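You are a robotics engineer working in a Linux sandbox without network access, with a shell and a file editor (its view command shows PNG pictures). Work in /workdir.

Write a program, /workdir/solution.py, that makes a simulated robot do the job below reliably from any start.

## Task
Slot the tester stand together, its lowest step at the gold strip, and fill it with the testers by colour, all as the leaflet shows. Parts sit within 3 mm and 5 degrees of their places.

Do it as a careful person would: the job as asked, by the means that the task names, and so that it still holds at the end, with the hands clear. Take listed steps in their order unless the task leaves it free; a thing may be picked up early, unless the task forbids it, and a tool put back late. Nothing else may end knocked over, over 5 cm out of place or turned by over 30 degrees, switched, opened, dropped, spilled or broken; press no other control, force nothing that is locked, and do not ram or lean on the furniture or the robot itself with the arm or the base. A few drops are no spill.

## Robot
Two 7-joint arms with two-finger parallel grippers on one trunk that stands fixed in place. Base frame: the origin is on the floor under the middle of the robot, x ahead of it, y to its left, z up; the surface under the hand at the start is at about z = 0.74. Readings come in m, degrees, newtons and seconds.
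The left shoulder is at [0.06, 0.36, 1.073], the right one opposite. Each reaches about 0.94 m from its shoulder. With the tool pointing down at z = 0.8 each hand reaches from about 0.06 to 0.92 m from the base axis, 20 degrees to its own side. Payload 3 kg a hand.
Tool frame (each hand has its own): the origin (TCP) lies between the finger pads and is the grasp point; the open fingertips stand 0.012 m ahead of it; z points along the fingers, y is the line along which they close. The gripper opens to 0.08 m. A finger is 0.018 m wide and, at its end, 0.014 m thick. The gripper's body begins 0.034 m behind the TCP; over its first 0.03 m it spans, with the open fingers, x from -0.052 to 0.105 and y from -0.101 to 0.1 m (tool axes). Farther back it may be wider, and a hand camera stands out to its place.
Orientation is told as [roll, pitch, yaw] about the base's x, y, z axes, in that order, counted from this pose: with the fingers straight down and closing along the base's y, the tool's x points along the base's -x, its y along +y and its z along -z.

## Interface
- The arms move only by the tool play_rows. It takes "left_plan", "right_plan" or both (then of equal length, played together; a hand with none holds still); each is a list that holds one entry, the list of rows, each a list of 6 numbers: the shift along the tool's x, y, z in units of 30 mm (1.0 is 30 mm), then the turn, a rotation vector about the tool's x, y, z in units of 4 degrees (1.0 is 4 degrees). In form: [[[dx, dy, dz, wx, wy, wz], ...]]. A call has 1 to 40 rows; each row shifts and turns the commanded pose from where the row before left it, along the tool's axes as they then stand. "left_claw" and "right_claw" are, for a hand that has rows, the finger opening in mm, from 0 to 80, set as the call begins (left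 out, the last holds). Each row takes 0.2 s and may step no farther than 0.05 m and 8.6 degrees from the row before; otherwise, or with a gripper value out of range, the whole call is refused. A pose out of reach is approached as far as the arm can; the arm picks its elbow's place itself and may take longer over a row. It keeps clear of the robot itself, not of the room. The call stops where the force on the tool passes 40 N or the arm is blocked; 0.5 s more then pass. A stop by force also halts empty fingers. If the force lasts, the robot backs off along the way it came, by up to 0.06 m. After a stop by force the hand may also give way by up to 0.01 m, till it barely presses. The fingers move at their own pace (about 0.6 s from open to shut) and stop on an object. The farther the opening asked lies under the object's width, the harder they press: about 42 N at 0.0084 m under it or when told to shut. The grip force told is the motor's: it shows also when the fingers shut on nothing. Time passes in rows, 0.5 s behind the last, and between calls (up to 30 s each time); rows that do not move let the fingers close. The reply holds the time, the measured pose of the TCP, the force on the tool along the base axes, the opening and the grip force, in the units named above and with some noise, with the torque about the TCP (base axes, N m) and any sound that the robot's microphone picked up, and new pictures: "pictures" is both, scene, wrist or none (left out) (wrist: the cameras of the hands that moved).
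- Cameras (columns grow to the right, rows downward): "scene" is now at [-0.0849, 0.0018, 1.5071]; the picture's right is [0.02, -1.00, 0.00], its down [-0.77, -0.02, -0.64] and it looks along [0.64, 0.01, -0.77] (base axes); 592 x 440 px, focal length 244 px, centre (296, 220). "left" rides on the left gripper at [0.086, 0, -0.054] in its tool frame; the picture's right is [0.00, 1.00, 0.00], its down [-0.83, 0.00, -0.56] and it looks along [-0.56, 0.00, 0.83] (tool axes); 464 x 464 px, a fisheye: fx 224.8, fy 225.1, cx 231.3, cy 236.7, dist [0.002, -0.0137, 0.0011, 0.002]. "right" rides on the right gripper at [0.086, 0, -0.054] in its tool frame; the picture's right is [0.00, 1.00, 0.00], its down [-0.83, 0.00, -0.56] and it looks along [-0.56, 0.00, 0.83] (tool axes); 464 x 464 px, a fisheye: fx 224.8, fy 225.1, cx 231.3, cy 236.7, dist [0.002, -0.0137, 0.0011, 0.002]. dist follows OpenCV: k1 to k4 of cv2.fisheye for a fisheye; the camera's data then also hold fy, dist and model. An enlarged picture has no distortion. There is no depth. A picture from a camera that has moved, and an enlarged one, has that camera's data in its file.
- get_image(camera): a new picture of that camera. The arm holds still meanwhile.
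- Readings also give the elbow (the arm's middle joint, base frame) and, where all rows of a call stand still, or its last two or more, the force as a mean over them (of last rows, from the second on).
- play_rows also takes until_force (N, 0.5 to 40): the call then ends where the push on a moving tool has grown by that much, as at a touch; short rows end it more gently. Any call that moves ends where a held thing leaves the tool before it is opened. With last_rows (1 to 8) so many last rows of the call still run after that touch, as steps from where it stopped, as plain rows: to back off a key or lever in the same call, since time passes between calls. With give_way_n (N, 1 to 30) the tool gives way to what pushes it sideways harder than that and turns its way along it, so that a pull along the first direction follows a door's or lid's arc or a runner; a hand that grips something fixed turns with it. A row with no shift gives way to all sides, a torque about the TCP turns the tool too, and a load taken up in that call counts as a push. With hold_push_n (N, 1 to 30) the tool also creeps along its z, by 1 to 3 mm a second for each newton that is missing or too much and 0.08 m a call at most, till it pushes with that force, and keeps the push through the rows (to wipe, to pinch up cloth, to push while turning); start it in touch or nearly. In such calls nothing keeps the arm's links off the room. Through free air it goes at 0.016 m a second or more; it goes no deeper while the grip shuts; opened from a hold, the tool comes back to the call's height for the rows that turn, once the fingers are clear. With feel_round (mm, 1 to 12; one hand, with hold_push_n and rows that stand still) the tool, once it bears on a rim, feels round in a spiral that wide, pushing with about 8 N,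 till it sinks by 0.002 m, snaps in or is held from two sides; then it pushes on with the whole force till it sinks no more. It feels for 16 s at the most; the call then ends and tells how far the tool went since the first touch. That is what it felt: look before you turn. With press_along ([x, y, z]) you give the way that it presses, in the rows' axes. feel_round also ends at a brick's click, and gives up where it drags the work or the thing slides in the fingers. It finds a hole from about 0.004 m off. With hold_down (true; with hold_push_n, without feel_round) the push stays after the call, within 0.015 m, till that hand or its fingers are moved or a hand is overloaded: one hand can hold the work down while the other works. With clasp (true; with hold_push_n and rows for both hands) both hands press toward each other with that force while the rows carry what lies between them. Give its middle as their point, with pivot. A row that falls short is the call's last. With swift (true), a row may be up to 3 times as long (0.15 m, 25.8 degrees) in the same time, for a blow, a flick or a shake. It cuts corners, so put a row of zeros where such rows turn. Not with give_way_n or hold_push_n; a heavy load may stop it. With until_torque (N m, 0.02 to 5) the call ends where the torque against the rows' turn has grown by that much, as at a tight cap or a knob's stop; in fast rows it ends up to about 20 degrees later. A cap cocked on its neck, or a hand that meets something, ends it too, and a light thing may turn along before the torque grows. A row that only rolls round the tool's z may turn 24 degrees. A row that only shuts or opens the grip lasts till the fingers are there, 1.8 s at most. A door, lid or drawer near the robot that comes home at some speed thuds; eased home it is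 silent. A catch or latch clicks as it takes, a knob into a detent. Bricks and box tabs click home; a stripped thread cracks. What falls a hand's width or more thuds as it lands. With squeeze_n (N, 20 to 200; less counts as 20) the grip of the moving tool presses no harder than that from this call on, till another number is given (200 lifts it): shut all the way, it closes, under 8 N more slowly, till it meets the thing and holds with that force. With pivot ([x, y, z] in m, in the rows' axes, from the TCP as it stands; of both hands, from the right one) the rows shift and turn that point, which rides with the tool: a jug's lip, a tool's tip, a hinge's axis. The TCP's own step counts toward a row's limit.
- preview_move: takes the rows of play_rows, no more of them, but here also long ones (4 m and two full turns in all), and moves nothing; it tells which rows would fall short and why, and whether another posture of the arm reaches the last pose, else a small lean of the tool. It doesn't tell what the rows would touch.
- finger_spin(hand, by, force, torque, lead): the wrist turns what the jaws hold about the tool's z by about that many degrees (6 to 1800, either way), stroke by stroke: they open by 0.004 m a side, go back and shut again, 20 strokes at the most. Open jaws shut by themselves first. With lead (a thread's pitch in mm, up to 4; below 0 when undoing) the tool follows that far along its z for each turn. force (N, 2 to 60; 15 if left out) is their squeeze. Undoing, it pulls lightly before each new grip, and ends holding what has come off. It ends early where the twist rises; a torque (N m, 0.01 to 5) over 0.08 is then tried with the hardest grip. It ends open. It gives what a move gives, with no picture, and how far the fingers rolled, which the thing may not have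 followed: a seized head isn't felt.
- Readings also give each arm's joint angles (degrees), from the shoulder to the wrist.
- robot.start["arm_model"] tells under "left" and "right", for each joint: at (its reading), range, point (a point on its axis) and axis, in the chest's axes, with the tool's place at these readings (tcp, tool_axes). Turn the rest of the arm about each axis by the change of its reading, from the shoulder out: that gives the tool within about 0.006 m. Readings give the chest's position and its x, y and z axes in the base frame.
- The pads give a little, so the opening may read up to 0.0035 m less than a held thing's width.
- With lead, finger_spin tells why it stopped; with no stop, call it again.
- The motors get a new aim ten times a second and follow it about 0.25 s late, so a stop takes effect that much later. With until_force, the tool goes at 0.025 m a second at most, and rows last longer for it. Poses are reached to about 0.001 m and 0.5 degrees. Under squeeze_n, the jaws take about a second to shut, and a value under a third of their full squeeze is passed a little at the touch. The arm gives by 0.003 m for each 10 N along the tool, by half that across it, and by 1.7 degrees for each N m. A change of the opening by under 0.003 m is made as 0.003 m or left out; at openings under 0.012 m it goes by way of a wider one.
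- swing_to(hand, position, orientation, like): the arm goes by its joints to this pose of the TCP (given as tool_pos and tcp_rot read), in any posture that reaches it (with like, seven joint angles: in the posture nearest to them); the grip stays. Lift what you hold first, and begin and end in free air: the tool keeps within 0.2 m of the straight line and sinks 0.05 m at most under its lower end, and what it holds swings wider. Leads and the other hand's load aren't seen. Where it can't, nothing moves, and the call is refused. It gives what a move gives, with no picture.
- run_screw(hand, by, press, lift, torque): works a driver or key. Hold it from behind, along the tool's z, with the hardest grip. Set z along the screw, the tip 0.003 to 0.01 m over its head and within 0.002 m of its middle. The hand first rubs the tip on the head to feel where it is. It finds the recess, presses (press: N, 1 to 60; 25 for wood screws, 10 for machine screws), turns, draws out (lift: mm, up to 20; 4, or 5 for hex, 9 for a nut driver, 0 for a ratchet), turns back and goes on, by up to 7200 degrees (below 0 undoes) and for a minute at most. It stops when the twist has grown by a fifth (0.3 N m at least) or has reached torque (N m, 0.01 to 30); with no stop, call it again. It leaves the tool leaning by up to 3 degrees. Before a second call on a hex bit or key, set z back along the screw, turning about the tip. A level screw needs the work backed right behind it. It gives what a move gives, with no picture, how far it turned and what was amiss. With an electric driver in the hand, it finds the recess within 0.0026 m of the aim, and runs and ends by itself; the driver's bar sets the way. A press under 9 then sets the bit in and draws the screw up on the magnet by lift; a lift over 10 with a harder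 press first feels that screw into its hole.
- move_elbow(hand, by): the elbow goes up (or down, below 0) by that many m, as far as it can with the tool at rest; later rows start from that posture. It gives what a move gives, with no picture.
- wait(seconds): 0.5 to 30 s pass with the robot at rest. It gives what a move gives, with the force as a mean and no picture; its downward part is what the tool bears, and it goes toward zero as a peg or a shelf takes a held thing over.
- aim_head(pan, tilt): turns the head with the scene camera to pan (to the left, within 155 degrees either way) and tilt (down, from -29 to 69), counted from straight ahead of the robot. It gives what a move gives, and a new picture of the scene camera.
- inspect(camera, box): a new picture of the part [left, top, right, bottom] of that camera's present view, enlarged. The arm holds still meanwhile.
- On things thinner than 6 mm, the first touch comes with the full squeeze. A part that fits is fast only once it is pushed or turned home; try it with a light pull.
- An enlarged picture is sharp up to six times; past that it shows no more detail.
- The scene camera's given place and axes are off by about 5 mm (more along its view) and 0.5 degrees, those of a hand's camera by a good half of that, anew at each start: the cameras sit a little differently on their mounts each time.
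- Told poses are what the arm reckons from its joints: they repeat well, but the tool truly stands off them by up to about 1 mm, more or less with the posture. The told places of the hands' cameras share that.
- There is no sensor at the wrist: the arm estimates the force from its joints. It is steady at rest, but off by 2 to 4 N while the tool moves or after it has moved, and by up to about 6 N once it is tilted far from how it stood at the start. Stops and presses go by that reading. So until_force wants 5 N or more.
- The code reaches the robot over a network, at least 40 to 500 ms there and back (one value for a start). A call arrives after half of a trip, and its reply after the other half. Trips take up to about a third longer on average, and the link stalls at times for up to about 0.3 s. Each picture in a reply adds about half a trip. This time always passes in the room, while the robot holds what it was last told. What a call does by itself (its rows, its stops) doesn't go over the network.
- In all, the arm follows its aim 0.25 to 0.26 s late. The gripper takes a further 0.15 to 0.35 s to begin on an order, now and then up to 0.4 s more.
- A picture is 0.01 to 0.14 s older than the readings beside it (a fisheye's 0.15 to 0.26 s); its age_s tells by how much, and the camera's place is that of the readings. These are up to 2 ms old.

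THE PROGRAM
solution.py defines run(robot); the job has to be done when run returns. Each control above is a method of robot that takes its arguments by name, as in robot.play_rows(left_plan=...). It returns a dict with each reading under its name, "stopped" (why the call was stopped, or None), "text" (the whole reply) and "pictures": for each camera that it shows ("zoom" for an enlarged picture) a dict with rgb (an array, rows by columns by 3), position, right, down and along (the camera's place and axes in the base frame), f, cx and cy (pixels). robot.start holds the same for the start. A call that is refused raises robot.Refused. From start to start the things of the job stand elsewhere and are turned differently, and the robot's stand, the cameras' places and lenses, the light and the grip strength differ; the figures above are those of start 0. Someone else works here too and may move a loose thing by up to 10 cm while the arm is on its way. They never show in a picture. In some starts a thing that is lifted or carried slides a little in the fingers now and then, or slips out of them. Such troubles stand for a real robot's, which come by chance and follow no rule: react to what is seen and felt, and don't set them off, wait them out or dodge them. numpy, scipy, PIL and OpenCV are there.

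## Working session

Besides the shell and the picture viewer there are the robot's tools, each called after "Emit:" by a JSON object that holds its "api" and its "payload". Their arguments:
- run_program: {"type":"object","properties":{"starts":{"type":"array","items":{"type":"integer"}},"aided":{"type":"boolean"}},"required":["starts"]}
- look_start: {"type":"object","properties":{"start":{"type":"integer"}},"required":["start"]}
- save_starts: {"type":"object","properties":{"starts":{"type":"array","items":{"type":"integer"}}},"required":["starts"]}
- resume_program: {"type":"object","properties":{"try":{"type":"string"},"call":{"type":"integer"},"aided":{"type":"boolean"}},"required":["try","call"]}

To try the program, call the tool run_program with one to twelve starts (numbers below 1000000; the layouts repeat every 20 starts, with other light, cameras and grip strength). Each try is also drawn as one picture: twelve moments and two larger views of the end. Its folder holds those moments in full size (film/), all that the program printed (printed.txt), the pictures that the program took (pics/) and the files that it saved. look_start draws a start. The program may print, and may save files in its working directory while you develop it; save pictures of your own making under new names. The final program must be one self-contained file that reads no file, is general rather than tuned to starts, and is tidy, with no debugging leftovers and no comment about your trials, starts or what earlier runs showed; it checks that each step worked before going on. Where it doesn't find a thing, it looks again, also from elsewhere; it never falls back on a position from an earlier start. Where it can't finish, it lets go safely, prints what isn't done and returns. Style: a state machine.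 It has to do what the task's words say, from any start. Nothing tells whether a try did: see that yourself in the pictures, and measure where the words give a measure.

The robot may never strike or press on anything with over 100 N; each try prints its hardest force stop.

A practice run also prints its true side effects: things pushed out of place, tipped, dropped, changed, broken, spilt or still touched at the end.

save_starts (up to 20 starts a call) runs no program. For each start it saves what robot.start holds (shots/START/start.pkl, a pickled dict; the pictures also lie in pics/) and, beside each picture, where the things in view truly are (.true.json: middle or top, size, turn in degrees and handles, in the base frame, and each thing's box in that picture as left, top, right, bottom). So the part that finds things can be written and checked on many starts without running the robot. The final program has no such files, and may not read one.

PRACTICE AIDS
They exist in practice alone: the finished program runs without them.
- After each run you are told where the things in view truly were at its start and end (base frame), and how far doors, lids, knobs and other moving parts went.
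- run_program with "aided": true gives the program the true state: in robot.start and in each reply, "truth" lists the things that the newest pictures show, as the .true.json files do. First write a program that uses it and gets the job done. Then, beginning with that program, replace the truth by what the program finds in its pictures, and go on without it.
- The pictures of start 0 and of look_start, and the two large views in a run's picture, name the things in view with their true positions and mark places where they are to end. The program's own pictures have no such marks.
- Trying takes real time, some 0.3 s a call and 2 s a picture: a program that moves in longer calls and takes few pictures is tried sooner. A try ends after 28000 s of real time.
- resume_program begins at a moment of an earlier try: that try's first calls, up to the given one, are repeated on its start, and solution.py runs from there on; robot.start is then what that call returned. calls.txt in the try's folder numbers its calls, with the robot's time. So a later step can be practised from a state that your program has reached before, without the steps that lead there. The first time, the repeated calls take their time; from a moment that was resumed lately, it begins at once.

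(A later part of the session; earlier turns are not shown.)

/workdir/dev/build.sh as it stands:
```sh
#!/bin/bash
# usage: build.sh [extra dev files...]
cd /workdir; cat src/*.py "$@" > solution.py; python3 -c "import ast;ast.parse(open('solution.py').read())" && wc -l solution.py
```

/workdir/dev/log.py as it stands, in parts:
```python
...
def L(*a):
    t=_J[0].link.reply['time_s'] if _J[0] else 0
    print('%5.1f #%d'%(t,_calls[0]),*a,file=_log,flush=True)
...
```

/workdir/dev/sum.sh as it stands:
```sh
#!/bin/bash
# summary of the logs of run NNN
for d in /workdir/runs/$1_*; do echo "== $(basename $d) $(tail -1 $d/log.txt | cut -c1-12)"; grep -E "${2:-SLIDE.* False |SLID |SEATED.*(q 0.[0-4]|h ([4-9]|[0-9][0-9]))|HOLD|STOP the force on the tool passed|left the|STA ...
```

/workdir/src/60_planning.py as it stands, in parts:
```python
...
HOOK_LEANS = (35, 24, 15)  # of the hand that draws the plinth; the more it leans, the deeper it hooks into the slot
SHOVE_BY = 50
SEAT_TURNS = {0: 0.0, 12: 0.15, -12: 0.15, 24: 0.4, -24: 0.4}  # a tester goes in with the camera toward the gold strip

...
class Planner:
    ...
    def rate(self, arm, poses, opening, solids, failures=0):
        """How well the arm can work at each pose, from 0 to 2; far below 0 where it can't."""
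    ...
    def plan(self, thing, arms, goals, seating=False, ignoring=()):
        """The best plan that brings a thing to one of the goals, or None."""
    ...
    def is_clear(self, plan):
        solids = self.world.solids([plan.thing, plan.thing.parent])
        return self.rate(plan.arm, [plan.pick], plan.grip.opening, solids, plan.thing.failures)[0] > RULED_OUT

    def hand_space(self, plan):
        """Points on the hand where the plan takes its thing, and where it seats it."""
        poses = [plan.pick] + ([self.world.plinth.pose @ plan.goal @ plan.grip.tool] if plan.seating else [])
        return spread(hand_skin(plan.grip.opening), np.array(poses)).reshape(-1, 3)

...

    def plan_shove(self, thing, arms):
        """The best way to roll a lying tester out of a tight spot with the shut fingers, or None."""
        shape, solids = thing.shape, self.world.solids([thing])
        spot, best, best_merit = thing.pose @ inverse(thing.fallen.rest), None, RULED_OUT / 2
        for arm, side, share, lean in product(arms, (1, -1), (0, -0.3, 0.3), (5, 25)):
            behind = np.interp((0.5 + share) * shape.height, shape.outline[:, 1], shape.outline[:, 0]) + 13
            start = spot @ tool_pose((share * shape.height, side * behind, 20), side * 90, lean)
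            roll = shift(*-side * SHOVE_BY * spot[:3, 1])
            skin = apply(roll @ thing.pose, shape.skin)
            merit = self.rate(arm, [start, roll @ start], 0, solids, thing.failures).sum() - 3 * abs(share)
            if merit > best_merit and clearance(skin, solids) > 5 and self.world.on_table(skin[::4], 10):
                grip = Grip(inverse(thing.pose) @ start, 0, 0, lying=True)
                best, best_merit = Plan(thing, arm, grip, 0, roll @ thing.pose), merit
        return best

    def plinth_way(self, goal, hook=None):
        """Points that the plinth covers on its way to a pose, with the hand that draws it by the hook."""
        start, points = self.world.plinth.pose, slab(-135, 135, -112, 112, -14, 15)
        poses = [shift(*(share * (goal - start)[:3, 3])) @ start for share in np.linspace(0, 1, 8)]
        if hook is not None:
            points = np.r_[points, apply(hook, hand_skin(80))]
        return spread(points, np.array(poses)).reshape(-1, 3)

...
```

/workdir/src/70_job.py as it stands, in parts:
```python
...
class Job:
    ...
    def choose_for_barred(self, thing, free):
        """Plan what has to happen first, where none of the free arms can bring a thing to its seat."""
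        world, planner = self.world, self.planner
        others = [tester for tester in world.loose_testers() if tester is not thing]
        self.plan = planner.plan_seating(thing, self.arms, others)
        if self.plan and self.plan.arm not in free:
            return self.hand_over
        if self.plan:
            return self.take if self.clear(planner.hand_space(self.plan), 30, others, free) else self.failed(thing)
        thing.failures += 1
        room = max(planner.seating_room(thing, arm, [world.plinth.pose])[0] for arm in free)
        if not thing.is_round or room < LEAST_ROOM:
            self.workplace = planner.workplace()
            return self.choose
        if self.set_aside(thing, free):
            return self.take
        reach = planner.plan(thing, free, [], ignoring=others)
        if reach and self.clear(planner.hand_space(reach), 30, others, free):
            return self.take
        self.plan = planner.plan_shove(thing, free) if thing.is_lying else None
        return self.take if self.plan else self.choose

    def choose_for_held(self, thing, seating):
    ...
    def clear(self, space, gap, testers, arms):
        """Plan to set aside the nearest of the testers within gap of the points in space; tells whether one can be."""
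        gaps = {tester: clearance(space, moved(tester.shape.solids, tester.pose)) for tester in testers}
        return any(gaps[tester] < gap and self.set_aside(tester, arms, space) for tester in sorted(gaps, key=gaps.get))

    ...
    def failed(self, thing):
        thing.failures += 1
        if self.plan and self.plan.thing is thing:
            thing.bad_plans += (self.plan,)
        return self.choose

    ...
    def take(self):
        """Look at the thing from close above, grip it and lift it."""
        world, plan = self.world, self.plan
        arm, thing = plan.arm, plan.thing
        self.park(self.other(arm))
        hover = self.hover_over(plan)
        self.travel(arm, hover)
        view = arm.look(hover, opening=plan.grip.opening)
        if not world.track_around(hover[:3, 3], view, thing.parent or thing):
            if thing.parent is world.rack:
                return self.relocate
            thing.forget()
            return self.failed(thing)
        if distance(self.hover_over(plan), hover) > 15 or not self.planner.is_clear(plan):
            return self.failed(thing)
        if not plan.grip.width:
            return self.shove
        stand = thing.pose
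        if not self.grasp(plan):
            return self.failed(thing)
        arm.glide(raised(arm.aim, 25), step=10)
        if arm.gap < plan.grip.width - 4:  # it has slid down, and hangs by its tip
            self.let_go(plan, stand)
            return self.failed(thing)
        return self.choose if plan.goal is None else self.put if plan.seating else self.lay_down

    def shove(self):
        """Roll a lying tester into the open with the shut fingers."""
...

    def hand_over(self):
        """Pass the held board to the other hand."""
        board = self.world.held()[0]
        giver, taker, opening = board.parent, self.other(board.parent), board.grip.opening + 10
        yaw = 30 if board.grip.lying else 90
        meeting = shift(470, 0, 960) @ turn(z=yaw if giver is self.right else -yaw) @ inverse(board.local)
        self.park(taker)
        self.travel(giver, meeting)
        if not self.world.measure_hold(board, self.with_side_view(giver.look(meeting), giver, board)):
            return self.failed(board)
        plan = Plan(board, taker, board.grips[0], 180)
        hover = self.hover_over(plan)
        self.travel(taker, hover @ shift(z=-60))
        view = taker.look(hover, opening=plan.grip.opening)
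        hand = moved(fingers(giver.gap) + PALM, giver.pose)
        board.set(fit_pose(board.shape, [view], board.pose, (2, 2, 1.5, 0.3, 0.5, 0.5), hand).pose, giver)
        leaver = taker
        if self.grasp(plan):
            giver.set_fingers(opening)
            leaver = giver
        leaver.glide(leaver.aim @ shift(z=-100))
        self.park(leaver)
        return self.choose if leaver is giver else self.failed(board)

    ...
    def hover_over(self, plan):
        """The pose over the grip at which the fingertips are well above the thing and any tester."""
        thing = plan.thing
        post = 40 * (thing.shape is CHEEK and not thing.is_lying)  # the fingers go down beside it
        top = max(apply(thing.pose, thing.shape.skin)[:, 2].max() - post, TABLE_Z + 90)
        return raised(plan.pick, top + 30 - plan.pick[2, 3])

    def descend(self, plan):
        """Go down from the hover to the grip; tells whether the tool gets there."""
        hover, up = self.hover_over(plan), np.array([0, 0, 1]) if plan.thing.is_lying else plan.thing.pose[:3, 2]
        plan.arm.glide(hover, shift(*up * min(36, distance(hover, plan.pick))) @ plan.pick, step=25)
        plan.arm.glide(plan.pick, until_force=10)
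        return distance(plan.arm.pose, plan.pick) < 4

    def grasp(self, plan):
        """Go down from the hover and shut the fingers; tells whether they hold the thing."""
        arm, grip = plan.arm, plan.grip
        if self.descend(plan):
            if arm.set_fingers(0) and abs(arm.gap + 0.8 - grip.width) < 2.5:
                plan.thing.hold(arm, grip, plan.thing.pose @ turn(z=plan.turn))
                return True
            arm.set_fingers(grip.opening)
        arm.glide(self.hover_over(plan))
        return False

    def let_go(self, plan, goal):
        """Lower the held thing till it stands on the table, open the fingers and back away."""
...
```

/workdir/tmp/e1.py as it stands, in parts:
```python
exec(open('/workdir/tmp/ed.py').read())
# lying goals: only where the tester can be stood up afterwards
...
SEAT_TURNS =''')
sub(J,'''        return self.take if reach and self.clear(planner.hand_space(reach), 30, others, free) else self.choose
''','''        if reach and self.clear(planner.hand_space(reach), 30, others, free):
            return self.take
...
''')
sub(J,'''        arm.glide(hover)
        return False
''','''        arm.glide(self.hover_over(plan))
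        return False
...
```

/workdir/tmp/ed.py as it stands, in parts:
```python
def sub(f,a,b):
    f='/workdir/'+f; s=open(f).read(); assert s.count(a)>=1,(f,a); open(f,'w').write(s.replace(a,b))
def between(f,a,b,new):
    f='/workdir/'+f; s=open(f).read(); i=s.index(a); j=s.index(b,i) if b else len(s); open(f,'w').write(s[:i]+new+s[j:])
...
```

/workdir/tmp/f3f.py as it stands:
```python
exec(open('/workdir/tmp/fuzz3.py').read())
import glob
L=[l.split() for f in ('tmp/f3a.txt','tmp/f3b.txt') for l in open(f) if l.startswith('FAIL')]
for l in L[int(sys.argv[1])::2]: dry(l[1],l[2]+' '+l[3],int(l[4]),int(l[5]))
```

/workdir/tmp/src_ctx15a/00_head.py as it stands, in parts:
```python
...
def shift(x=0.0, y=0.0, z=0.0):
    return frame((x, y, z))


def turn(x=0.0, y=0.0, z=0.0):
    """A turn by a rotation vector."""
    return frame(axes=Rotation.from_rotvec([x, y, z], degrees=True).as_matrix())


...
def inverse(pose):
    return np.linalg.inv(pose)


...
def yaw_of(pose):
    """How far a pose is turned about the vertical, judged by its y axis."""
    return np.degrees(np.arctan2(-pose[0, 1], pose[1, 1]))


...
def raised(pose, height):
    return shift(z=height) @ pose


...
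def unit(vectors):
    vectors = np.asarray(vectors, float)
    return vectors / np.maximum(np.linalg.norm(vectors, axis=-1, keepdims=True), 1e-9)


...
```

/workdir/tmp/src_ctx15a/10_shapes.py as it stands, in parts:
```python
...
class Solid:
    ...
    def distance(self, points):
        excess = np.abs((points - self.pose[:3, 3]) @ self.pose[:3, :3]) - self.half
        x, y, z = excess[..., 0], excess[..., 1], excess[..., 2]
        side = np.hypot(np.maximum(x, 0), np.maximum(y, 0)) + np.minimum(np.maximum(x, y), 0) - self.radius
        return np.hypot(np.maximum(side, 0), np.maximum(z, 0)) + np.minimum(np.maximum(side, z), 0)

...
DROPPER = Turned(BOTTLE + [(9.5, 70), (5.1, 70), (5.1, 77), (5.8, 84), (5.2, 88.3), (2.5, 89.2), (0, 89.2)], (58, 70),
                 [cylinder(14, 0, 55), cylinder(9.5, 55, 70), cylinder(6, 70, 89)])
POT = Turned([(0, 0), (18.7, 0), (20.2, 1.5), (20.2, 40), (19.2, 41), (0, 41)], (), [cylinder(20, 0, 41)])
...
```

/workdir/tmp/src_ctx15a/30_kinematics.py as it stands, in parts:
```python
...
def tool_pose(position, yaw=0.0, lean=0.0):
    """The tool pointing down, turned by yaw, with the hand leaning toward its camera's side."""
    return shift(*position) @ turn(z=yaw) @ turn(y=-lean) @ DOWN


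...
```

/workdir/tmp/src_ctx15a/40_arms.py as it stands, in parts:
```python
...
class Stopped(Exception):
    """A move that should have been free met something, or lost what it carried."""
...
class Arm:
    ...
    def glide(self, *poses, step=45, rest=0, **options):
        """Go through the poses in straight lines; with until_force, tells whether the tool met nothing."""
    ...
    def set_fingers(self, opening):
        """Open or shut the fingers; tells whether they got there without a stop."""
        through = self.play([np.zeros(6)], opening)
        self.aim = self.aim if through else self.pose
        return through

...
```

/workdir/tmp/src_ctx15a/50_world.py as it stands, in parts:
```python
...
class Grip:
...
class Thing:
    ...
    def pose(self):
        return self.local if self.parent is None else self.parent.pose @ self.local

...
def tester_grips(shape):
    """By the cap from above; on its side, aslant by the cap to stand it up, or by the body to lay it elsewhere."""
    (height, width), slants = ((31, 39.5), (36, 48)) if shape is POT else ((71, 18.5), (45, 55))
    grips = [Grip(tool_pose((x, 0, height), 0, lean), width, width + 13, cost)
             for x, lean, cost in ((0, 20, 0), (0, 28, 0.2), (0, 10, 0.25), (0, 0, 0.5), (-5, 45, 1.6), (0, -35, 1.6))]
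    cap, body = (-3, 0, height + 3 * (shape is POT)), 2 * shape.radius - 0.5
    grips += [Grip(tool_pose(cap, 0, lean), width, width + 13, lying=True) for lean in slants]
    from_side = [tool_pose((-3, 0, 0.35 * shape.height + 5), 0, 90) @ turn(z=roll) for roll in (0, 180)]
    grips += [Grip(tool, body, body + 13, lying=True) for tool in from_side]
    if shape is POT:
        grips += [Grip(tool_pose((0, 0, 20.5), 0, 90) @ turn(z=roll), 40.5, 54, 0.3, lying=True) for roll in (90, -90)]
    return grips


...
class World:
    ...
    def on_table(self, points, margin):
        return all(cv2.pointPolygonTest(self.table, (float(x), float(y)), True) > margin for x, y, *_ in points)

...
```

View /workdir/tmp/m.png

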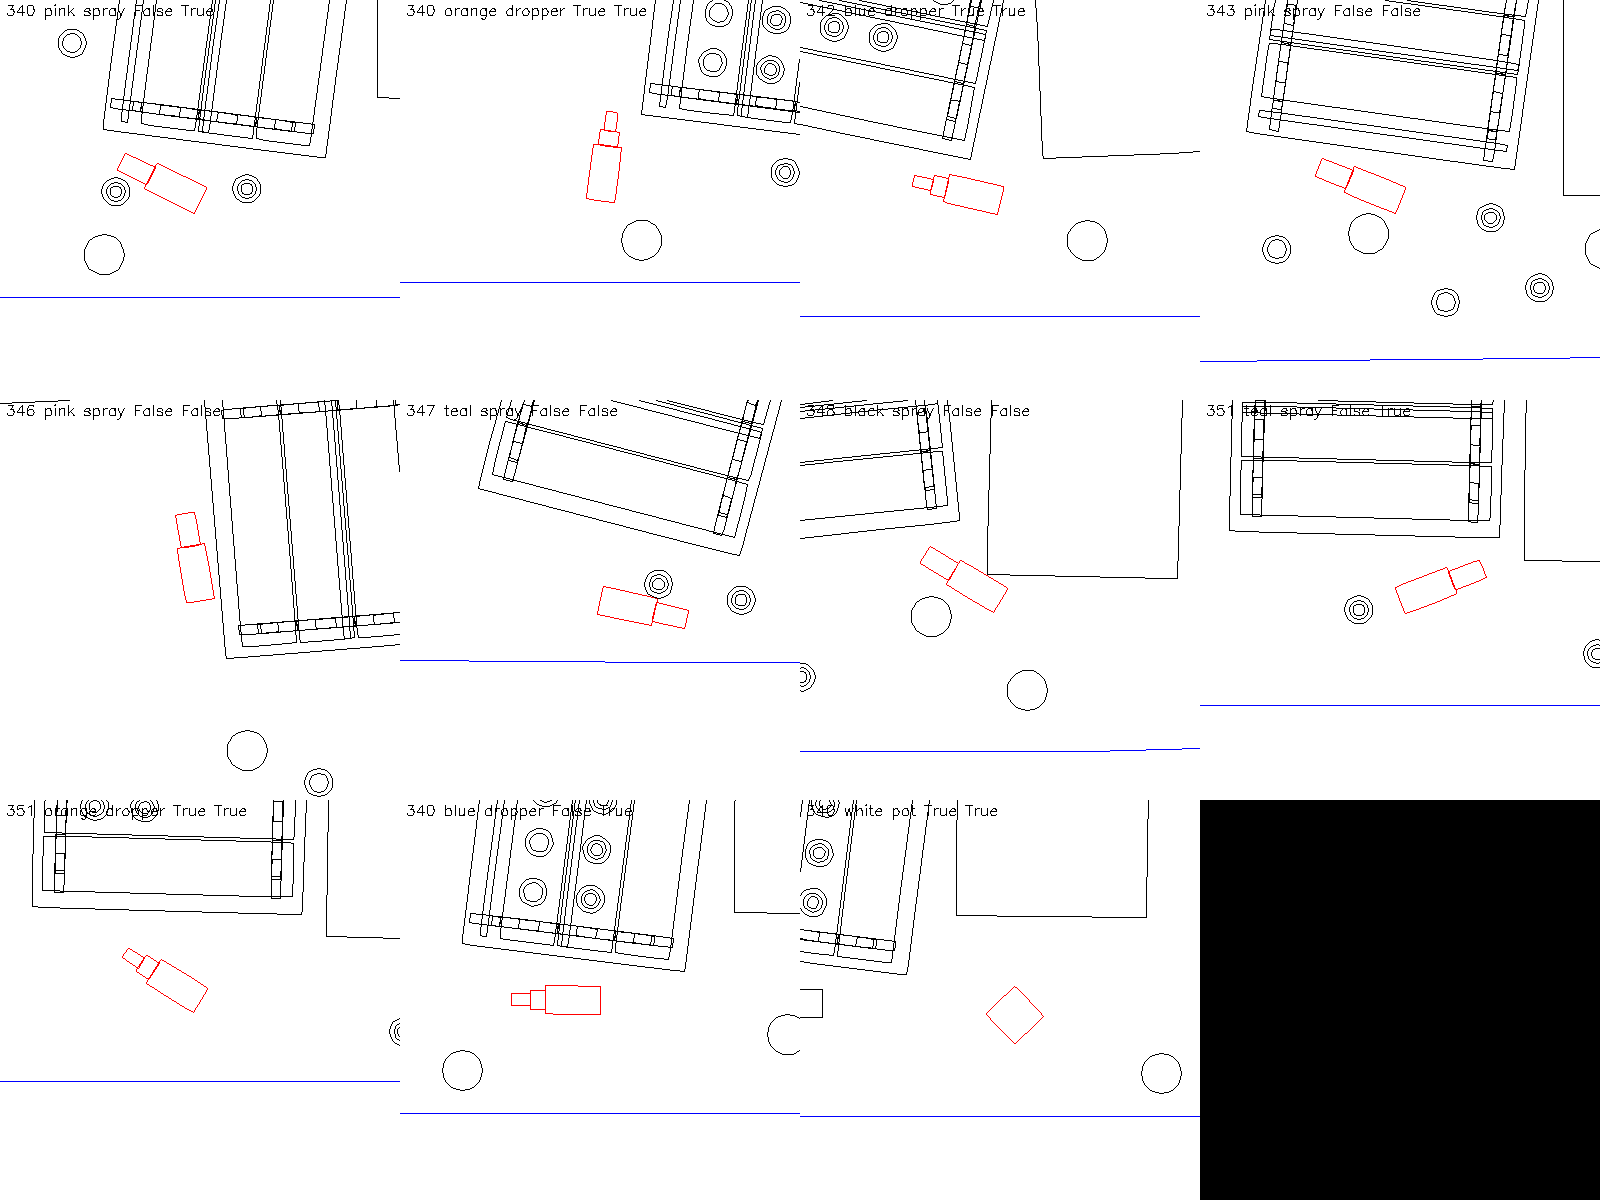

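```bash
cd /workdir && cat > tmp/e2.py <<'EOF'
exec(open('/workdir/tmp/ed.py').read())
between(P,'    def plan_shove','    def plinth_way','')
sub(P,'SHOVE_BY = 50\n','')
sub(J,'''        if reach and self.clear(planner.hand_space(reach), 30, others, free):
            return self.take
        self.plan = planner.plan_shove(thing, free) if thing.is_lying else None
        return self.take if self.plan else self.choose
''','''        return self.take if reach and self.clear(planner.hand_space(reach), 30, others, free) else self.choose
''')
between(J,'''        if distance(self.hover_over(plan), hover) > 15''','''    def hand_over''','''        stand = thing.pose
        if distance(self.hover_over(plan), hover) > 15 or not self.planner.is_clear(plan) or not self.grasp(plan):
            return self.failed(thing)
        arm.glide(raised(arm.aim, 25), step=10)
        if arm.gap < plan.grip.width - 4:  # it has slid down, and hangs by its tip
            self.let_go(plan, stand)
            return self.failed(thing)
        return self.choose if plan.goal is None else self.put if plan.seating else self.lay_down

''')
between(J,'''    def descend(self, plan):''','''            if arm.set_fingers(0)''','''    def grasp(self, plan):
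        """Go down from the hover and shut the fingers; tells whether they hold the thing."""
        arm, grip, hover = plan.arm, plan.grip, self.hover_over(plan)
        up = np.array([0, 0, 1]) if plan.thing.is_lying else plan.thing.pose[:3, 2]
        arm.glide(hover, shift(*up * min(36, distance(hover, plan.pick))) @ plan.pick, step=25)
        arm.glide(plan.pick, until_force=10)
        if distance(arm.pose, plan.pick) < 4:
''')
sub(J,'''        arm.glide(self.hover_over(plan))
        return False
''','''        arm.glide(hover)
        return False
''')
between(W,'''    from_side = [''','''    if shape is POT:''','''    places = [(19, body, 0)] if shape is POT else [(36, body, 0), (11, body, 0.6), (66, width, 0.6)]
    grips += [Grip(turn(z=roll) @ tool_pose((-5, 0, place), 0, 90) @ turn(z=way), size, size + 11, cost, lying=True)
              for (place, size, cost), way, roll in product(places, (0, 180), (0, 7.5))]
''')
EOF
python3 tmp/e2.py; sed -n '/^def tester_grips/,/return grips/p' src/50_world.py
export OMP_NUM_THREADS=1; (timeout 560 python3 tmp/f3f.py 0 > tmp/f3c.txt 2>&1 &  timeout 560 python3 tmp/f3f.py 1 > tmp/f3d.txt 2>&1; wait); cat tmp/f3c.txt tmp/f3d.txt | cut -c1-190
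```

```text
def tester_grips(shape):
    """By the cap from above; on its side, aslant by the cap to stand it up, or by the body to lay it elsewhere."""
    (height, width), slants = ((31, 39.5), (36, 48)) if shape is POT else ((71, 18.5), (45, 55))
    grips = [Grip(tool_pose((x, 0, height), 0, lean), width, width + 13, cost)
             for x, lean, cost in ((0, 20, 0), (0, 28, 0.2), (0, 10, 0.25), (0, 0, 0.5), (-5, 45, 1.6), (0, -35, 1.6))]
    cap, body = (-3, 0, height + 3 * (shape is POT)), 2 * shape.radius - 0.5
    grips += [Grip(tool_pose(cap, 0, lean), width, width + 13, lying=True) for lean in slants]
    places = [(19, body, 0)] if shape is POT else [(36, body, 0), (11, body, 0.6), (66, width, 0.6)]
    grips += [Grip(turn(z=roll) @ tool_pose((-5, 0, place), 0, 90) @ turn(z=way), size, size + 11, cost, lying=True)
              for (place, size, cost), way, roll in product(places, (0, 180), (0, 7.5))]
    if shape is POT:
        grips += [Grip(tool_pose((0, 0, 20.5), 0, 90) @ turn(z=roll), 40.5, 54, 0.3, lying=True) for roll in (90, -90)]
    return grips
FAIL 050_start340 pink spray 237 34000 [397.   6.] gap 21 ? ? ? ? ? ? ? ? ? ? ? ? 80s
OK   050_start340 white pot 388 34008 [ 416. -213.] gap 71 ? ? ? ? ? ? ? ? ? ? ? ? ASIDE(whiR10L) whiR7 112s
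OK   050_start342 blue dropper 309 34207 [ 412. -123.] gap 20 ASIDE(bluR13L) bluL11 14s
FAIL 050_start346 pink spray 299 34600 [573.  70.] gap 8 ? ? ? ? ? ? ? ? ? ? ? ? 72s
OK   050_start348 black spray 278 34803 [ 435. -219.] gap 4 ASIDE(whiR0) blaL18 8s
OK   050_start351 teal spray 220 35102 [393.  42.] gap 23 ASIDE(teaR11L) teaL19 14s
OK   050_start351 yellow pot 349 35109 [379. 350.] gap 200 ASIDE(yelL13L) ASIDE(yelL6) yelL0 24s
OK   050_start340 orange dropper 341 34006 [382. 144.] gap 24 ASIDE(oraL13L) oraR11 21s
OK   050_start342 teal spray 217 34202 [644. 528.] gap 200 teaL19 1s
FAIL 050_start343 pink spray 192 34300 [446.  49.] gap 16 ? ? ? ? ? ? ? ? ? ? ? ? 78s
OK   050_start347 teal spray 275 34702 [498.  83.] gap 63 ASIDE(broL0) teaR19 8s
OK   050_start351 purple spray 202 35101 [ 413. -222.] gap 9 purR19 1s
OK   050_start351 orange dropper 293 35106 [369.  44.] gap 39 oraR11 2s
OK   050_start351 green pot 368 35110 [ 549. -407.] gap 93 ASIDE(greR8L) greR6 6s
```

```bash
cd /workdir && cat > dev/topple.py <<'EOF'

# DEV: topple about half of the testers at their first lift; let some droppers slide down to the bulb
def dev_setup(J):
    seed=int(abs(J.left.pose[0,3]*100+J.right.pose[1,3]*1000+J.head_eye[0]*1e4))
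    rng=np.random.default_rng(seed); W=J.world
    take=J.take; grasp=J.grasp; done=[]; slid=[]
    def sliding(plan):
        ok=grasp(plan); t=plan.thing
        if ok and t.shape is DROPPER and not plan.grip.lying and t not in slid and not slid:
            slid.append(t); L('SLIDDEV',t.name); print('SLID',t.name); arm=plan.arm
            arm.set_fingers(24); arm.glide(raised(arm.aim,17)); arm.set_fingers(0); arm.glide(raised(arm.aim,0.1)); t.local=t.grasped
            glide=arm.glide
            def once(*p,**k):
                del arm.glide; return glide(raised(arm.aim,8),**k)
            arm.glide=once
        return ok
    J.grasp=sliding
    def dropping():
        nxt=take(); p=J.plan; t=p.thing
        if t.is_round and t.parent is p.arm and p.seating and t not in done:
            done.append(t); arm=p.arm
            if rng.random()<0.45:
                solids=W.solids([t])
                for k in range(30):
                    a=rng.uniform(0,2*np.pi); ang=55 if t.shape is POT else 32
                    pose=shift(*(t.pose[:2,3]+rng.normal(size=2)*12),740+t.shape.radius*0.85+2)@turn(ang*np.cos(a),ang*np.sin(a))@turn(z=yaw_of(t.pose))
                    tool=pose@inverse(t.local); fall=pose[:3,3]+unit(pose[:3,2]*(1,1,0))*95
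                    if J.planner.rate(arm,[tool],50,solids)[0]>0 and W.on_table([fall],15):
                        L('TOPPLE',t.name); print('TOPPLE',t.name)
                        arm.glide(raised(arm.aim,40),raised(tool,50),tool,step=20)
                        arm.set_fingers(p.grip.width+14); arm.glide(arm.aim@shift(z=-45),raised(arm.aim@shift(z=-45),60)); arm.set_fingers(0)
                        raise Stopped('dev')
        return nxt
    J.take=dropping
MOST_STEPS=200
EOF
dev/build.sh dev/log.py dev/topple.py
```

```text
2303 solution.py
```

Emit:
{"api": "run_program", "payload": {"starts": [0,2,3,11,14,17], "aided": true}}

```text
start 0: the program ran to its end; ended at 989 s after 538 calls; force stops 0; side effects: none; picture: runs/054_start0/film.png
truly, at the start (base frame, m): stand plinth middle [0.588, -0.025, 0.753], turned -7.0 degrees; stepped cheek middle [0.635, -0.192, 0.82], turned 0.0 degrees; stepped cheek middle [0.634, -0.242, 0.82], turned 0.0 degrees; cross brace middle [0.634, -0.292, 0.766], turned 0.0 degrees; header sign middle [0.634, -0.342, 0.801], turned 0.0 degrees; tester pot middle [0.379, -0.223, 0.76], turned 20.0 degrees; tester pot middle [0.343, 0.102, 0.76], turned 78.0 degrees; tester pot middle [0.343, -0.374, 0.76], turned -153.0 degrees; pot shelf middle [0.561, 0.3, 0.746], turned 3.0 degrees; tester dropper middle [0.482, 0.5, 0.784], turned 134.0 degrees; tester dropper middle [0.405, -0.32, 0.784], turned -160.0 degrees; tester dropper middle [0.408, 0.093, 0.784], turned 99.0 degrees; tester dropper middle [0.409, -0.04, 0.784], turned -175.0 degrees; bottle shelf middle [0.566, 0.216, 0.746], turned 0.0 degrees; tester spray middle [0.394, 0.018, 0.784], turned -60.0 degrees; tester spray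 middle [0.588, -0.447, 0.784], turned 37.0 degrees
truly, at the end (base frame, m): stand plinth middle [0.588, -0.025, 0.753], turned -7.0 degrees; stepped cheek middle [0.481, -0.007, 0.826], turned 83.0 degrees; stepped cheek middle [0.696, -0.034, 0.826], turned 83.0 degrees; cross brace middle [0.589, -0.016, 0.797], turned -7.0 degrees; header sign middle [0.599, 0.066, 0.92], turned 173.0 degrees; tester pot middle [0.516, -0.084, 0.81], turned -77.0 degrees; tester pot middle [0.58, -0.093, 0.81], turned 83.0 degrees; tester pot middle [0.643, -0.1, 0.81], turned 137.0 degrees; pot shelf middle [0.579, -0.093, 0.792], turned -7.0 degrees; tester dropper middle [0.511, -0.027, 0.866], turned -166.0 degrees; tester dropper middle [0.561, -0.033, 0.866], turned 117.0 degrees; tester dropper middle [0.611, -0.04, 0.866], turned 179.0 degrees; tester dropper middle [0.66, -0.046, 0.866], turned -140.0 degrees; bottle shelf middle [0.594, 0.022, 0.856], turned -7.0 degrees; tester spray middle [0.519, 0.032, 0.898], turned 8.0 degrees; tester spray middle [0.569, 0.025, 0.898], turned 30.0 degrees
TOPPLE teal spray
SLID brown dropper
TOPPLE brown dropper
TOPPLE red dropper
The stand is built and filled.

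start 2: the program ran to its end; ended at 941 s after 467 calls; force stops 0; side effects: none; picture: runs/054_start2/film.png
truly, at the start (base frame, m): stand plinth middle [0.591, 0.016, 0.753], turned -101.0 degrees; stepped cheek middle [0.59, -0.181, 0.82], turned 2.0 degrees; stepped cheek middle [0.592, -0.231, 0.82], turned 2.0 degrees; cross brace middle [0.594, -0.281, 0.766], turned 2.0 degrees; header sign middle [0.596, -0.331, 0.801], turned 2.0 degrees; tester pot middle [0.433, -0.407, 0.76], turned -12.0 degrees; tester pot middle [0.34, 0.242, 0.76], turned -74.0 degrees; tester pot middle [0.373, -0.21, 0.76], turned 105.0 degrees; pot shelf middle [0.589, 0.322, 0.746], turned -1.0 degrees; tester dropper middle [0.413, 0.209, 0.784], turned -92.0 degrees; tester dropper middle [0.642, -0.395, 0.784], turned -61.0 degrees; tester dropper middle [0.346, -0.117, 0.784], turned 28.0 degrees; tester dropper middle [0.413, -0.121, 0.784], turned 5.0 degrees; bottle shelf middle [0.589, 0.222, 0.746], turned 2.0 degrees; tester spray middle [0.41, -0.046, 0.784], turned -177.0 degrees; tester spray middle [0.513, -0.436, 0.784], turned -116.0 degrees
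truly, at the end (base frame, m): stand plinth middle [0.591, 0.016, 0.753], turned -101.0 degrees; stepped cheek middle [0.618, 0.121, 0.826], turned -11.0 degrees; stepped cheek middle [0.575, -0.091, 0.826], turned -11.0 degrees; cross brace middle [0.601, 0.014, 0.797], turned -101.0 degrees; header sign middle [0.682, -0.003, 0.92], turned 78.0 degrees; tester pot middle [0.538, 0.091, 0.81], turned -174.0 degrees; tester pot middle [0.525, 0.028, 0.81], turned -89.0 degrees; tester pot middle [0.512, -0.034, 0.81], turned -104.0 degrees; pot shelf middle [0.525, 0.029, 0.792], turned 79.0 degrees; tester dropper middle [0.595, 0.09, 0.866], turned 20.0 degrees; tester dropper middle [0.585, 0.041, 0.866], turned -135.0 degrees; tester dropper middle [0.576, -0.007, 0.866], turned 169.0 degrees; tester dropper middle [0.567, -0.056, 0.866], turned -120.0 degrees; bottle shelf middle [0.639, 0.006, 0.856], turned 79.0 degrees; tester spray middle [0.654, 0.079, 0.898], turned -113.0 degrees; tester spray middle [0.644, 0.03, 0.898], turned 158.0 degrees
TOPPLE black spray
SLID brown dropper
TOPPLE orange dropper
TOPPLE blue dropper
The stand is built and filled.

start 3: the program ran to its end; ended at 1343 s after 615 calls; force stops 0; side effects: none; picture: runs/054_start3/film.png
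truly, at the start (base frame, m): stand plinth middle [0.606, 0.054, 0.753], turned 82.0 degrees; stepped cheek middle [0.585, -0.135, 0.82], turned 0.0 degrees; stepped cheek middle [0.585, -0.185, 0.82], turned 0.0 degrees; cross brace middle [0.585, -0.235, 0.766], turned 0.0 degrees; header sign middle [0.585, -0.285, 0.801], turned 0.0 degrees; tester pot middle [0.366, -0.243, 0.76], turned 164.0 degrees; tester pot middle [0.414, 0.079, 0.76], turned 178.0 degrees; tester pot middle [0.397, -0.157, 0.76], turned -120.0 degrees; pot shelf middle [0.578, 0.356, 0.746], turned -2.0 degrees; tester dropper middle [0.402, 0.309, 0.784], turned -134.0 degrees; tester dropper middle [0.412, -0.337, 0.784], turned -33.0 degrees; tester dropper middle [0.361, -0.091, 0.784], turned -93.0 degrees; tester dropper middle [0.431, -0.042, 0.784], turned 69.0 degrees; bottle shelf middle [0.566, 0.257, 0.746], turned -4.0 degrees; tester spray middle [0.409, 0.016, 0.784], turned 133.0 degrees; tester spray middle [0.624, -0.36, 0.784], turned -44.0 degrees
truly, at the end (base frame, m): stand plinth middle [0.607, 0.054, 0.753], turned 82.0 degrees; stepped cheek middle [0.588, -0.053, 0.826], turned 173.0 degrees; stepped cheek middle [0.616, 0.162, 0.826], turned 172.0 degrees; cross brace middle [0.597, 0.055, 0.797], turned -97.0 degrees; header sign middle [0.516, 0.066, 0.92], turned -97.0 degrees; tester pot middle [0.666, -0.018, 0.81], turned 156.0 degrees; tester pot middle [0.674, 0.045, 0.81], turned -12.0 degrees; tester pot middle [0.683, 0.109, 0.81], turned 170.0 degrees; pot shelf middle [0.674, 0.045, 0.792], turned -98.0 degrees; tester dropper middle [0.608, -0.022, 0.866], turned 173.0 degrees; tester dropper middle [0.614, 0.029, 0.866], turned 106.0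 degrees; tester dropper middle [0.621, 0.077, 0.866], turned -178.0 degrees; tester dropper middle [0.628, 0.128, 0.866], turned 32.0 degrees; bottle shelf middle [0.617, 0.053, 0.824], turned -98.0 degrees; tester spray middle [0.551, -0.014, 0.898], turned 130.0 degrees; tester spray middle [0.557, 0.035, 0.898], turned 159.0 degrees
TOPPLE pink spray
TOPPLE purple spray
TOPPLE teal spray
TOPPLE black spray
SLID brown dropper
TOPPLE red dropper
TOPPLE blue dropper
The stand is built and filled.

start 11: the program ran to its end; ended at 1259 s after 595 calls; force stops 0; side effects: none; picture: runs/054_start11/film.png
truly, at the start (base frame, m): stand plinth middle [0.571, 0.074, 0.753], turned -91.0 degrees; stepped cheek middle [0.568, -0.104, 0.82], turned -1.0 degrees; stepped cheek middle [0.567, -0.154, 0.82], turned -1.0 degrees; cross brace middle [0.567, -0.204, 0.766], turned -1.0 degrees; header sign middle [0.566, -0.254, 0.801], turned -1.0 degrees; tester pot middle [0.348, -0.343, 0.76], turned -50.0 degrees; tester pot middle [0.388, 0.333, 0.76], turned -71.0 degrees; tester pot middle [0.541, -0.355, 0.76], turned -126.0 degrees; pot shelf middle [0.599, 0.345, 0.746], turned -2.0 degrees; tester dropper middle [0.404, 0.399, 0.784], turned -51.0 degrees; tester dropper middle [0.727, -0.377, 0.784], turned -26.0 degrees; tester dropper middle [0.384, 0.082, 0.784], turned 112.0 degrees; tester dropper middle [0.339, -0.157, 0.784], turned 93.0 degrees; bottle shelf middle [0.567, 0.259, 0.746], turned 1.0 degrees; tester spray middle [0.343, 0.451, 0.784], turned -124.0 degrees; tester spray middle [0.377, -0.274, 0.784], turned -12.0 degrees
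truly, at the end (base frame, m): stand plinth middle [0.571, 0.074, 0.753], turned -91.0 degrees; stepped cheek middle [0.579, 0.182, 0.826], turned -1.0 degrees; stepped cheek middle [0.574, -0.034, 0.826], turned -1.0 degrees; cross brace middle [0.581, 0.074, 0.797], turned -91.0 degrees; header sign middle [0.663, 0.072, 0.92], turned -91.0 degrees; tester pot middle [0.506, 0.139, 0.81], turned 144.0 degrees; tester pot middle [0.504, 0.075, 0.81], turned 89.0 degrees; tester pot middle [0.502, 0.011, 0.81], turned 170.0 degrees; pot shelf middle [0.504, 0.075, 0.792], turned 89.0 degrees; tester dropper middle [0.563, 0.149, 0.866], turned 106.0 degrees; tester dropper middle [0.561, 0.099, 0.866], turned -91.0 degrees; tester dropper middle [0.561, 0.048, 0.866], turned 23.0 degrees; tester dropper middle [0.559, -0.001, 0.866], turned -76.0 degrees; bottle shelf middle [0.619, 0.072, 0.856], turned 88.0 degrees; tester spray middle [0.621, 0.147, 0.898], turned -5.0 degrees; tester spray middle [0.62, 0.097, 0.898], turned 157.0 degrees
TOPPLE purple spray
TOPPLE black spray
SLID brown dropper
TOPPLE brown dropper
TOPPLE orange dropper
TOPPLE yellow pot
The stand is built and filled.

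start 14: the program ran to its end; ended at 979 s after 524 calls; force stops 0; side effects: none; picture: runs/054_start14/film.png
truly, at the start (base frame, m): stand plinth middle [0.649, -0.038, 0.753], turned -92.0 degrees; stepped cheek middle [0.65, -0.238, 0.82], turned 6.0 degrees; stepped cheek middle [0.655, -0.288, 0.82], turned 6.0 degrees; cross brace middle [0.66, -0.338, 0.766], turned 6.0 degrees; header sign middle [0.665, -0.388, 0.801], turned 6.0 degrees; tester pot middle [0.461, -0.042, 0.76], turned -29.0 degrees; tester pot middle [0.484, 0.047, 0.76], turned -168.0 degrees; tester pot middle [0.411, -0.292, 0.76], turned -173.0 degrees; pot shelf middle [0.611, 0.235, 0.746], turned 10.0 degrees; tester dropper middle [0.433, 0.419, 0.784], turned -33.0 degrees; tester dropper middle [0.44, -0.413, 0.784], turned 98.0 degrees; tester dropper middle [0.447, 0.126, 0.784], turned -22.0 degrees; tester dropper middle [0.398, -0.003, 0.784], turned -102.0 degrees; bottle shelf middle [0.652, 0.144, 0.746], turned 0.0 degrees; tester spray middle [0.632, 0.437, 0.784], turned 58.0 degrees; tester spray middle [0.437, -0.208, 0.784], turned -48.0 degrees
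truly, at the end (base frame, m): stand plinth middle [0.649, -0.038, 0.753], turned -92.0 degrees; stepped cheek middle [0.658, 0.07, 0.826], turned -2.0 degrees; stepped cheek middle [0.651, -0.146, 0.826], turned -2.0 degrees; cross brace middle [0.66, -0.039, 0.797], turned 88.0 degrees; header sign middle [0.742, -0.041, 0.92], turned 88.0 degrees; tester pot middle [0.585, 0.029, 0.81], turned -32.0 degrees; tester pot middle [0.583, -0.035, 0.81], turned -177.0 degrees; tester pot middle [0.58, -0.099, 0.81], turned 17.0 degrees; pot shelf middle [0.582, -0.035, 0.792], turned -92.0 degrees; tester dropper middle [0.641, 0.036, 0.866], turned 153.0 degrees; tester dropper middle [0.64, -0.014, 0.866], turned 13.0 degrees; tester dropper middle [0.638, -0.062, 0.866], turned -46.0 degrees; tester dropper middle [0.636, -0.112, 0.866], turned -25.0 degrees; bottle shelf middle [0.639, -0.038, 0.824], turned 88.0 degrees; tester spray middle [0.701, 0.036, 0.898], turned 130.0 degrees; tester spray middle [0.698, -0.015, 0.898], turned -103.0 degrees
TOPPLE purple spray
TOPPLE teal spray
SLID brown dropper
TOPPLE red dropper
TOPPLE orange dropper
TOPPLE blue dropper
The stand is built and filled.

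start 17: the program ran to its end; ended at 1155 s after 617 calls; force stops 0; side effects: none; picture: runs/054_start17/film.png
truly, at the start (base frame, m): stand plinth middle [0.503, -0.039, 0.753], turned -94.0 degrees; stepped cheek middle [0.602, -0.226, 0.82], turned -1.0 degrees; stepped cheek middle [0.601, -0.276, 0.82], turned -1.0 degrees; cross brace middle [0.6, -0.326, 0.766], turned -1.0 degrees; header sign middle [0.6, -0.376, 0.801], turned -1.0 degrees; tester pot middle [0.328, -0.224, 0.76], turned 41.0 degrees; tester pot middle [0.268, 0.221, 0.76], turned 18.0 degrees; tester pot middle [0.354, -0.375, 0.76], turned -47.0 degrees; pot shelf middle [0.471, 0.265, 0.746], turned 3.0 degrees; tester dropper middle [0.29, 0.123, 0.784], turned 20.0 degrees; tester dropper middle [0.387, -0.3, 0.784], turned 150.0 degrees; tester dropper middle [0.295, 0.35, 0.784], turned -6.0 degrees; tester dropper middle [0.258, -0.144, 0.784], turned 39.0 degrees; bottle shelf middle [0.471, 0.184, 0.746], turned 0.0 degrees; tester spray middle [0.291, -0.043, 0.784], turned -90.0 degrees; tester spray middle [0.341, -0.445, 0.784], turned -4.0 degrees
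truly, at the end (base frame, m): stand plinth middle [0.503, -0.039, 0.753], turned -94.0 degrees; stepped cheek middle [0.516, 0.069, 0.826], turned -4.0 degrees; stepped cheek middle [0.5, -0.147, 0.826], turned -4.0 degrees; cross brace middle [0.513, -0.039, 0.797], turned 86.0 degrees; header sign middle [0.594, -0.046, 0.92], turned 86.0 degrees; tester pot middle [0.428, 0.03, 0.815], turned -75.0 degrees; tester pot middle [0.435, -0.033, 0.81], turned 149.0 degrees; tester pot middle [0.43, -0.097, 0.81], turned 170.0 degrees; pot shelf middle [0.435, -0.033, 0.792], turned -94.0 degrees; tester dropper middle [0.497, 0.037, 0.866], turned -160.0 degrees; tester dropper middle [0.494, -0.013, 0.866], turned 156.0 degrees; tester dropper middle [0.49, -0.063, 0.866], turned 154.0 degrees; tester dropper middle [0.487, -0.113, 0.866], turned -14.0 degrees; bottle shelf middle [0.55, -0.042, 0.856], turned 86.0 degrees; tester spray middle [0.556, 0.033, 0.898], turned -116.0 degrees; tester spray middle [0.552, -0.018, 0.898], turned -143.0 degrees
TOPPLE pink spray
TOPPLE teal spray
SLID brown dropper
TOPPLE red dropper
TOPPLE blue dropper
TOPPLE white pot
Not done: white pot
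```

```bash
cd /workdir; ls; ls runs | tail -20; wc -l src/*.py; dev/sum.sh 054 | head -120
```

```text
dev
pics
runs
shots
solution.py
src
start0
tmp
050_start346
050_start347
050_start348
050_start349
050_start350
050_start351
051_start320
052_start0
052_start2
052_start3
052_start4
052_start5
052_start8
053_start8
054_start0
054_start11
054_start14
054_start17
054_start2
054_start3
   100 src/00_head.py
   237 src/10_shapes.py
   243 src/20_vision.py
   176 src/25_finding.py
    93 src/30_kinematics.py
   135 src/40_arms.py
   394 src/50_world.py
   289 src/60_planning.py
   480 src/70_job.py
  2147 total
== 054_start0 988.4 #538 S
419.7 #248 STATE recover
421.2 #249 STATE failed teal spray
421.2 #249 STATE search
494.0 #282    find white pot False   near
539.3 #311 STATE failed brown dropper
555.7 #322 STATE recover
557.3 #323 STATE failed brown dropper
557.3 #323 STATE search
616.3 #346    find brown dropper False   near
616.3 #346 STATE failed brown dropper
616.3 #346 STATE search
676.0 #369    find brown dropper False   near
676.0 #369 STATE failed brown dropper
676.0 #369 STATE search
785.5 #419 STATE recover
787.1 #420 STATE failed red dropper
787.1 #420 STATE search
== 054_start11 1258.2 #595 
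162.7 #83    REFUSED swing_to it found no way there; nothing moved
353.6 #188    find black spray False   near
404.9 #214 STATE recover
406.6 #215 STATE failed purple spray
406.6 #215 STATE search
433.6 #227    find purple spray False   near
433.6 #227    find white pot False   near
433.6 #227 STATE failed purple spray
433.6 #227 STATE search
549.6 #282 STATE recover
551.3 #283 STATE failed black spray
551.3 #283 STATE search
557.9 #289 STATE set_aside black spray
574.2 #291 STATE failed black spray
641.1 #325 STATE failed brown dropper
659.4 #336 STATE recover
661.0 #337 STATE failed brown dropper
661.0 #337 STATE search
667.9 #343 STATE set_aside yellow pot
713.9 #363 STATE failed brown dropper
718.2 #365 STATE failed brown dropper
718.2 #365 STATE set_aside brown dropper
850.4 #424 STATE recover
852.1 #425 STATE failed orange dropper
852.1 #425 STATE search
== 054_start14 978.4 #524 S
341.8 #192    SLID header sign [ 1.3  0.  -2.   0.   0.3  0. ]
422.3 #236 STATE recover
423.9 #237 STATE failed purple spray
423.9 #237 STATE search
498.0 #272 STATE recover
499.7 #273 STATE failed teal spray
499.7 #273 STATE search
607.5 #327 STATE failed brown dropper
625.6 #336    SLID brown dropper [2.5 0.  3.3 0.  0.1 0. ]
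659.1 #355 STATE recover
660.8 #356 STATE failed red dropper
660.8 #356 STATE search
695.8 #371    SLID red dropper [-5.9  0.   0.2 -0.   1.7 -0. ]
731.8 #391 STATE recover
733.5 #392 STATE failed orange dropper
733.5 #392 STATE search
774.0 #414    SEATED orange dropper q 0.62 h 4.1
801.6 #428 STATE recover
803.3 #429 STATE failed blue dropper
803.3 #429 STATE search
890.4 #476     play_ l 3  [483.8  48.1 899.6] [ -0.1 -19.8   0. ] F [0.4 0.2 1.9] gap 27.9 STOP the held thing left the tool 
890.4 #476 STATE recover
892.0 #477 STATE failed yellow pot
892.0 #477 STATE search
== 054_start17 1155.3 #617 
353.2 #216 STATE recover
354.8 #217 STATE failed pink spray
354.8 #217 STATE search
361.5 #223 STATE set_aside teal spray
472.7 #277    find yellow pot False   near
485.0 #285 STATE recover
486.6 #286 STATE failed teal spray
486.6 #286 STATE search
511.6 #300 STATE failed teal spray
515.7 #302 STATE failed teal spray
515.7 #302 STATE set_aside brown dropper
542.5 #315 STATE failed brown dropper
542.5 #315 STATE set_aside brown dropper
578.7 #330 STATE set_aside yellow pot
733.3 #410 STATE recover
734.9 #411 STATE failed red dropper
734.9 #411 STATE search
761.5 #426    SLID red dropper [-4.1 -0.   0.2 -0.   0.7  0. ]
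790.4 #444    REFUSED swing_to it found no way there; nothing moved
826.6 #464 STATE recover
828.1 #465 STATE failed blue dropper
828.1 #465 STATE search
895.3 #501 STATE recover
896.9 #502 STATE failed white pot
896.9 #502 STATE search
== 054_start2 940.5 #467 S
239.8 #123    SLIDE pot shelf l False end-home [ 0.  -0.5 11.1] miss 11.5 fails 0
242.7 #125 STATE failed pot shelf
506.0 #259 STATE recover
507.8 #260 STATE failed black spray
507.8 #260 STATE search
585.0 #297 STATE failed brown dropper
695.4 #348 STATE recover
697.1 #349 STATE failed orange dropper
697.1 #349 STATE search
765.8 #383 STATE recover
767.6 #384 STATE failed blue dropper
767.6 #384 STATE search
== 054_start3 1342.1 #615 
119.4 #46    SLID left cheek [-2.5  0.   0.7  0.  -0.6  0. ]
394.3 #195 STATE recover
396.1 #196 STATE failed pink spray
396.1 #196 STATE search
471.2 #232 STATE recover
473.0 #233 STATE failed purple spray
473.0 #233 STATE search
489.9 #241 STATE failed purple spray
547.1 #268 STATE recover
548.9 #269 STATE failed teal spray
548.9 #269 STATE search
```

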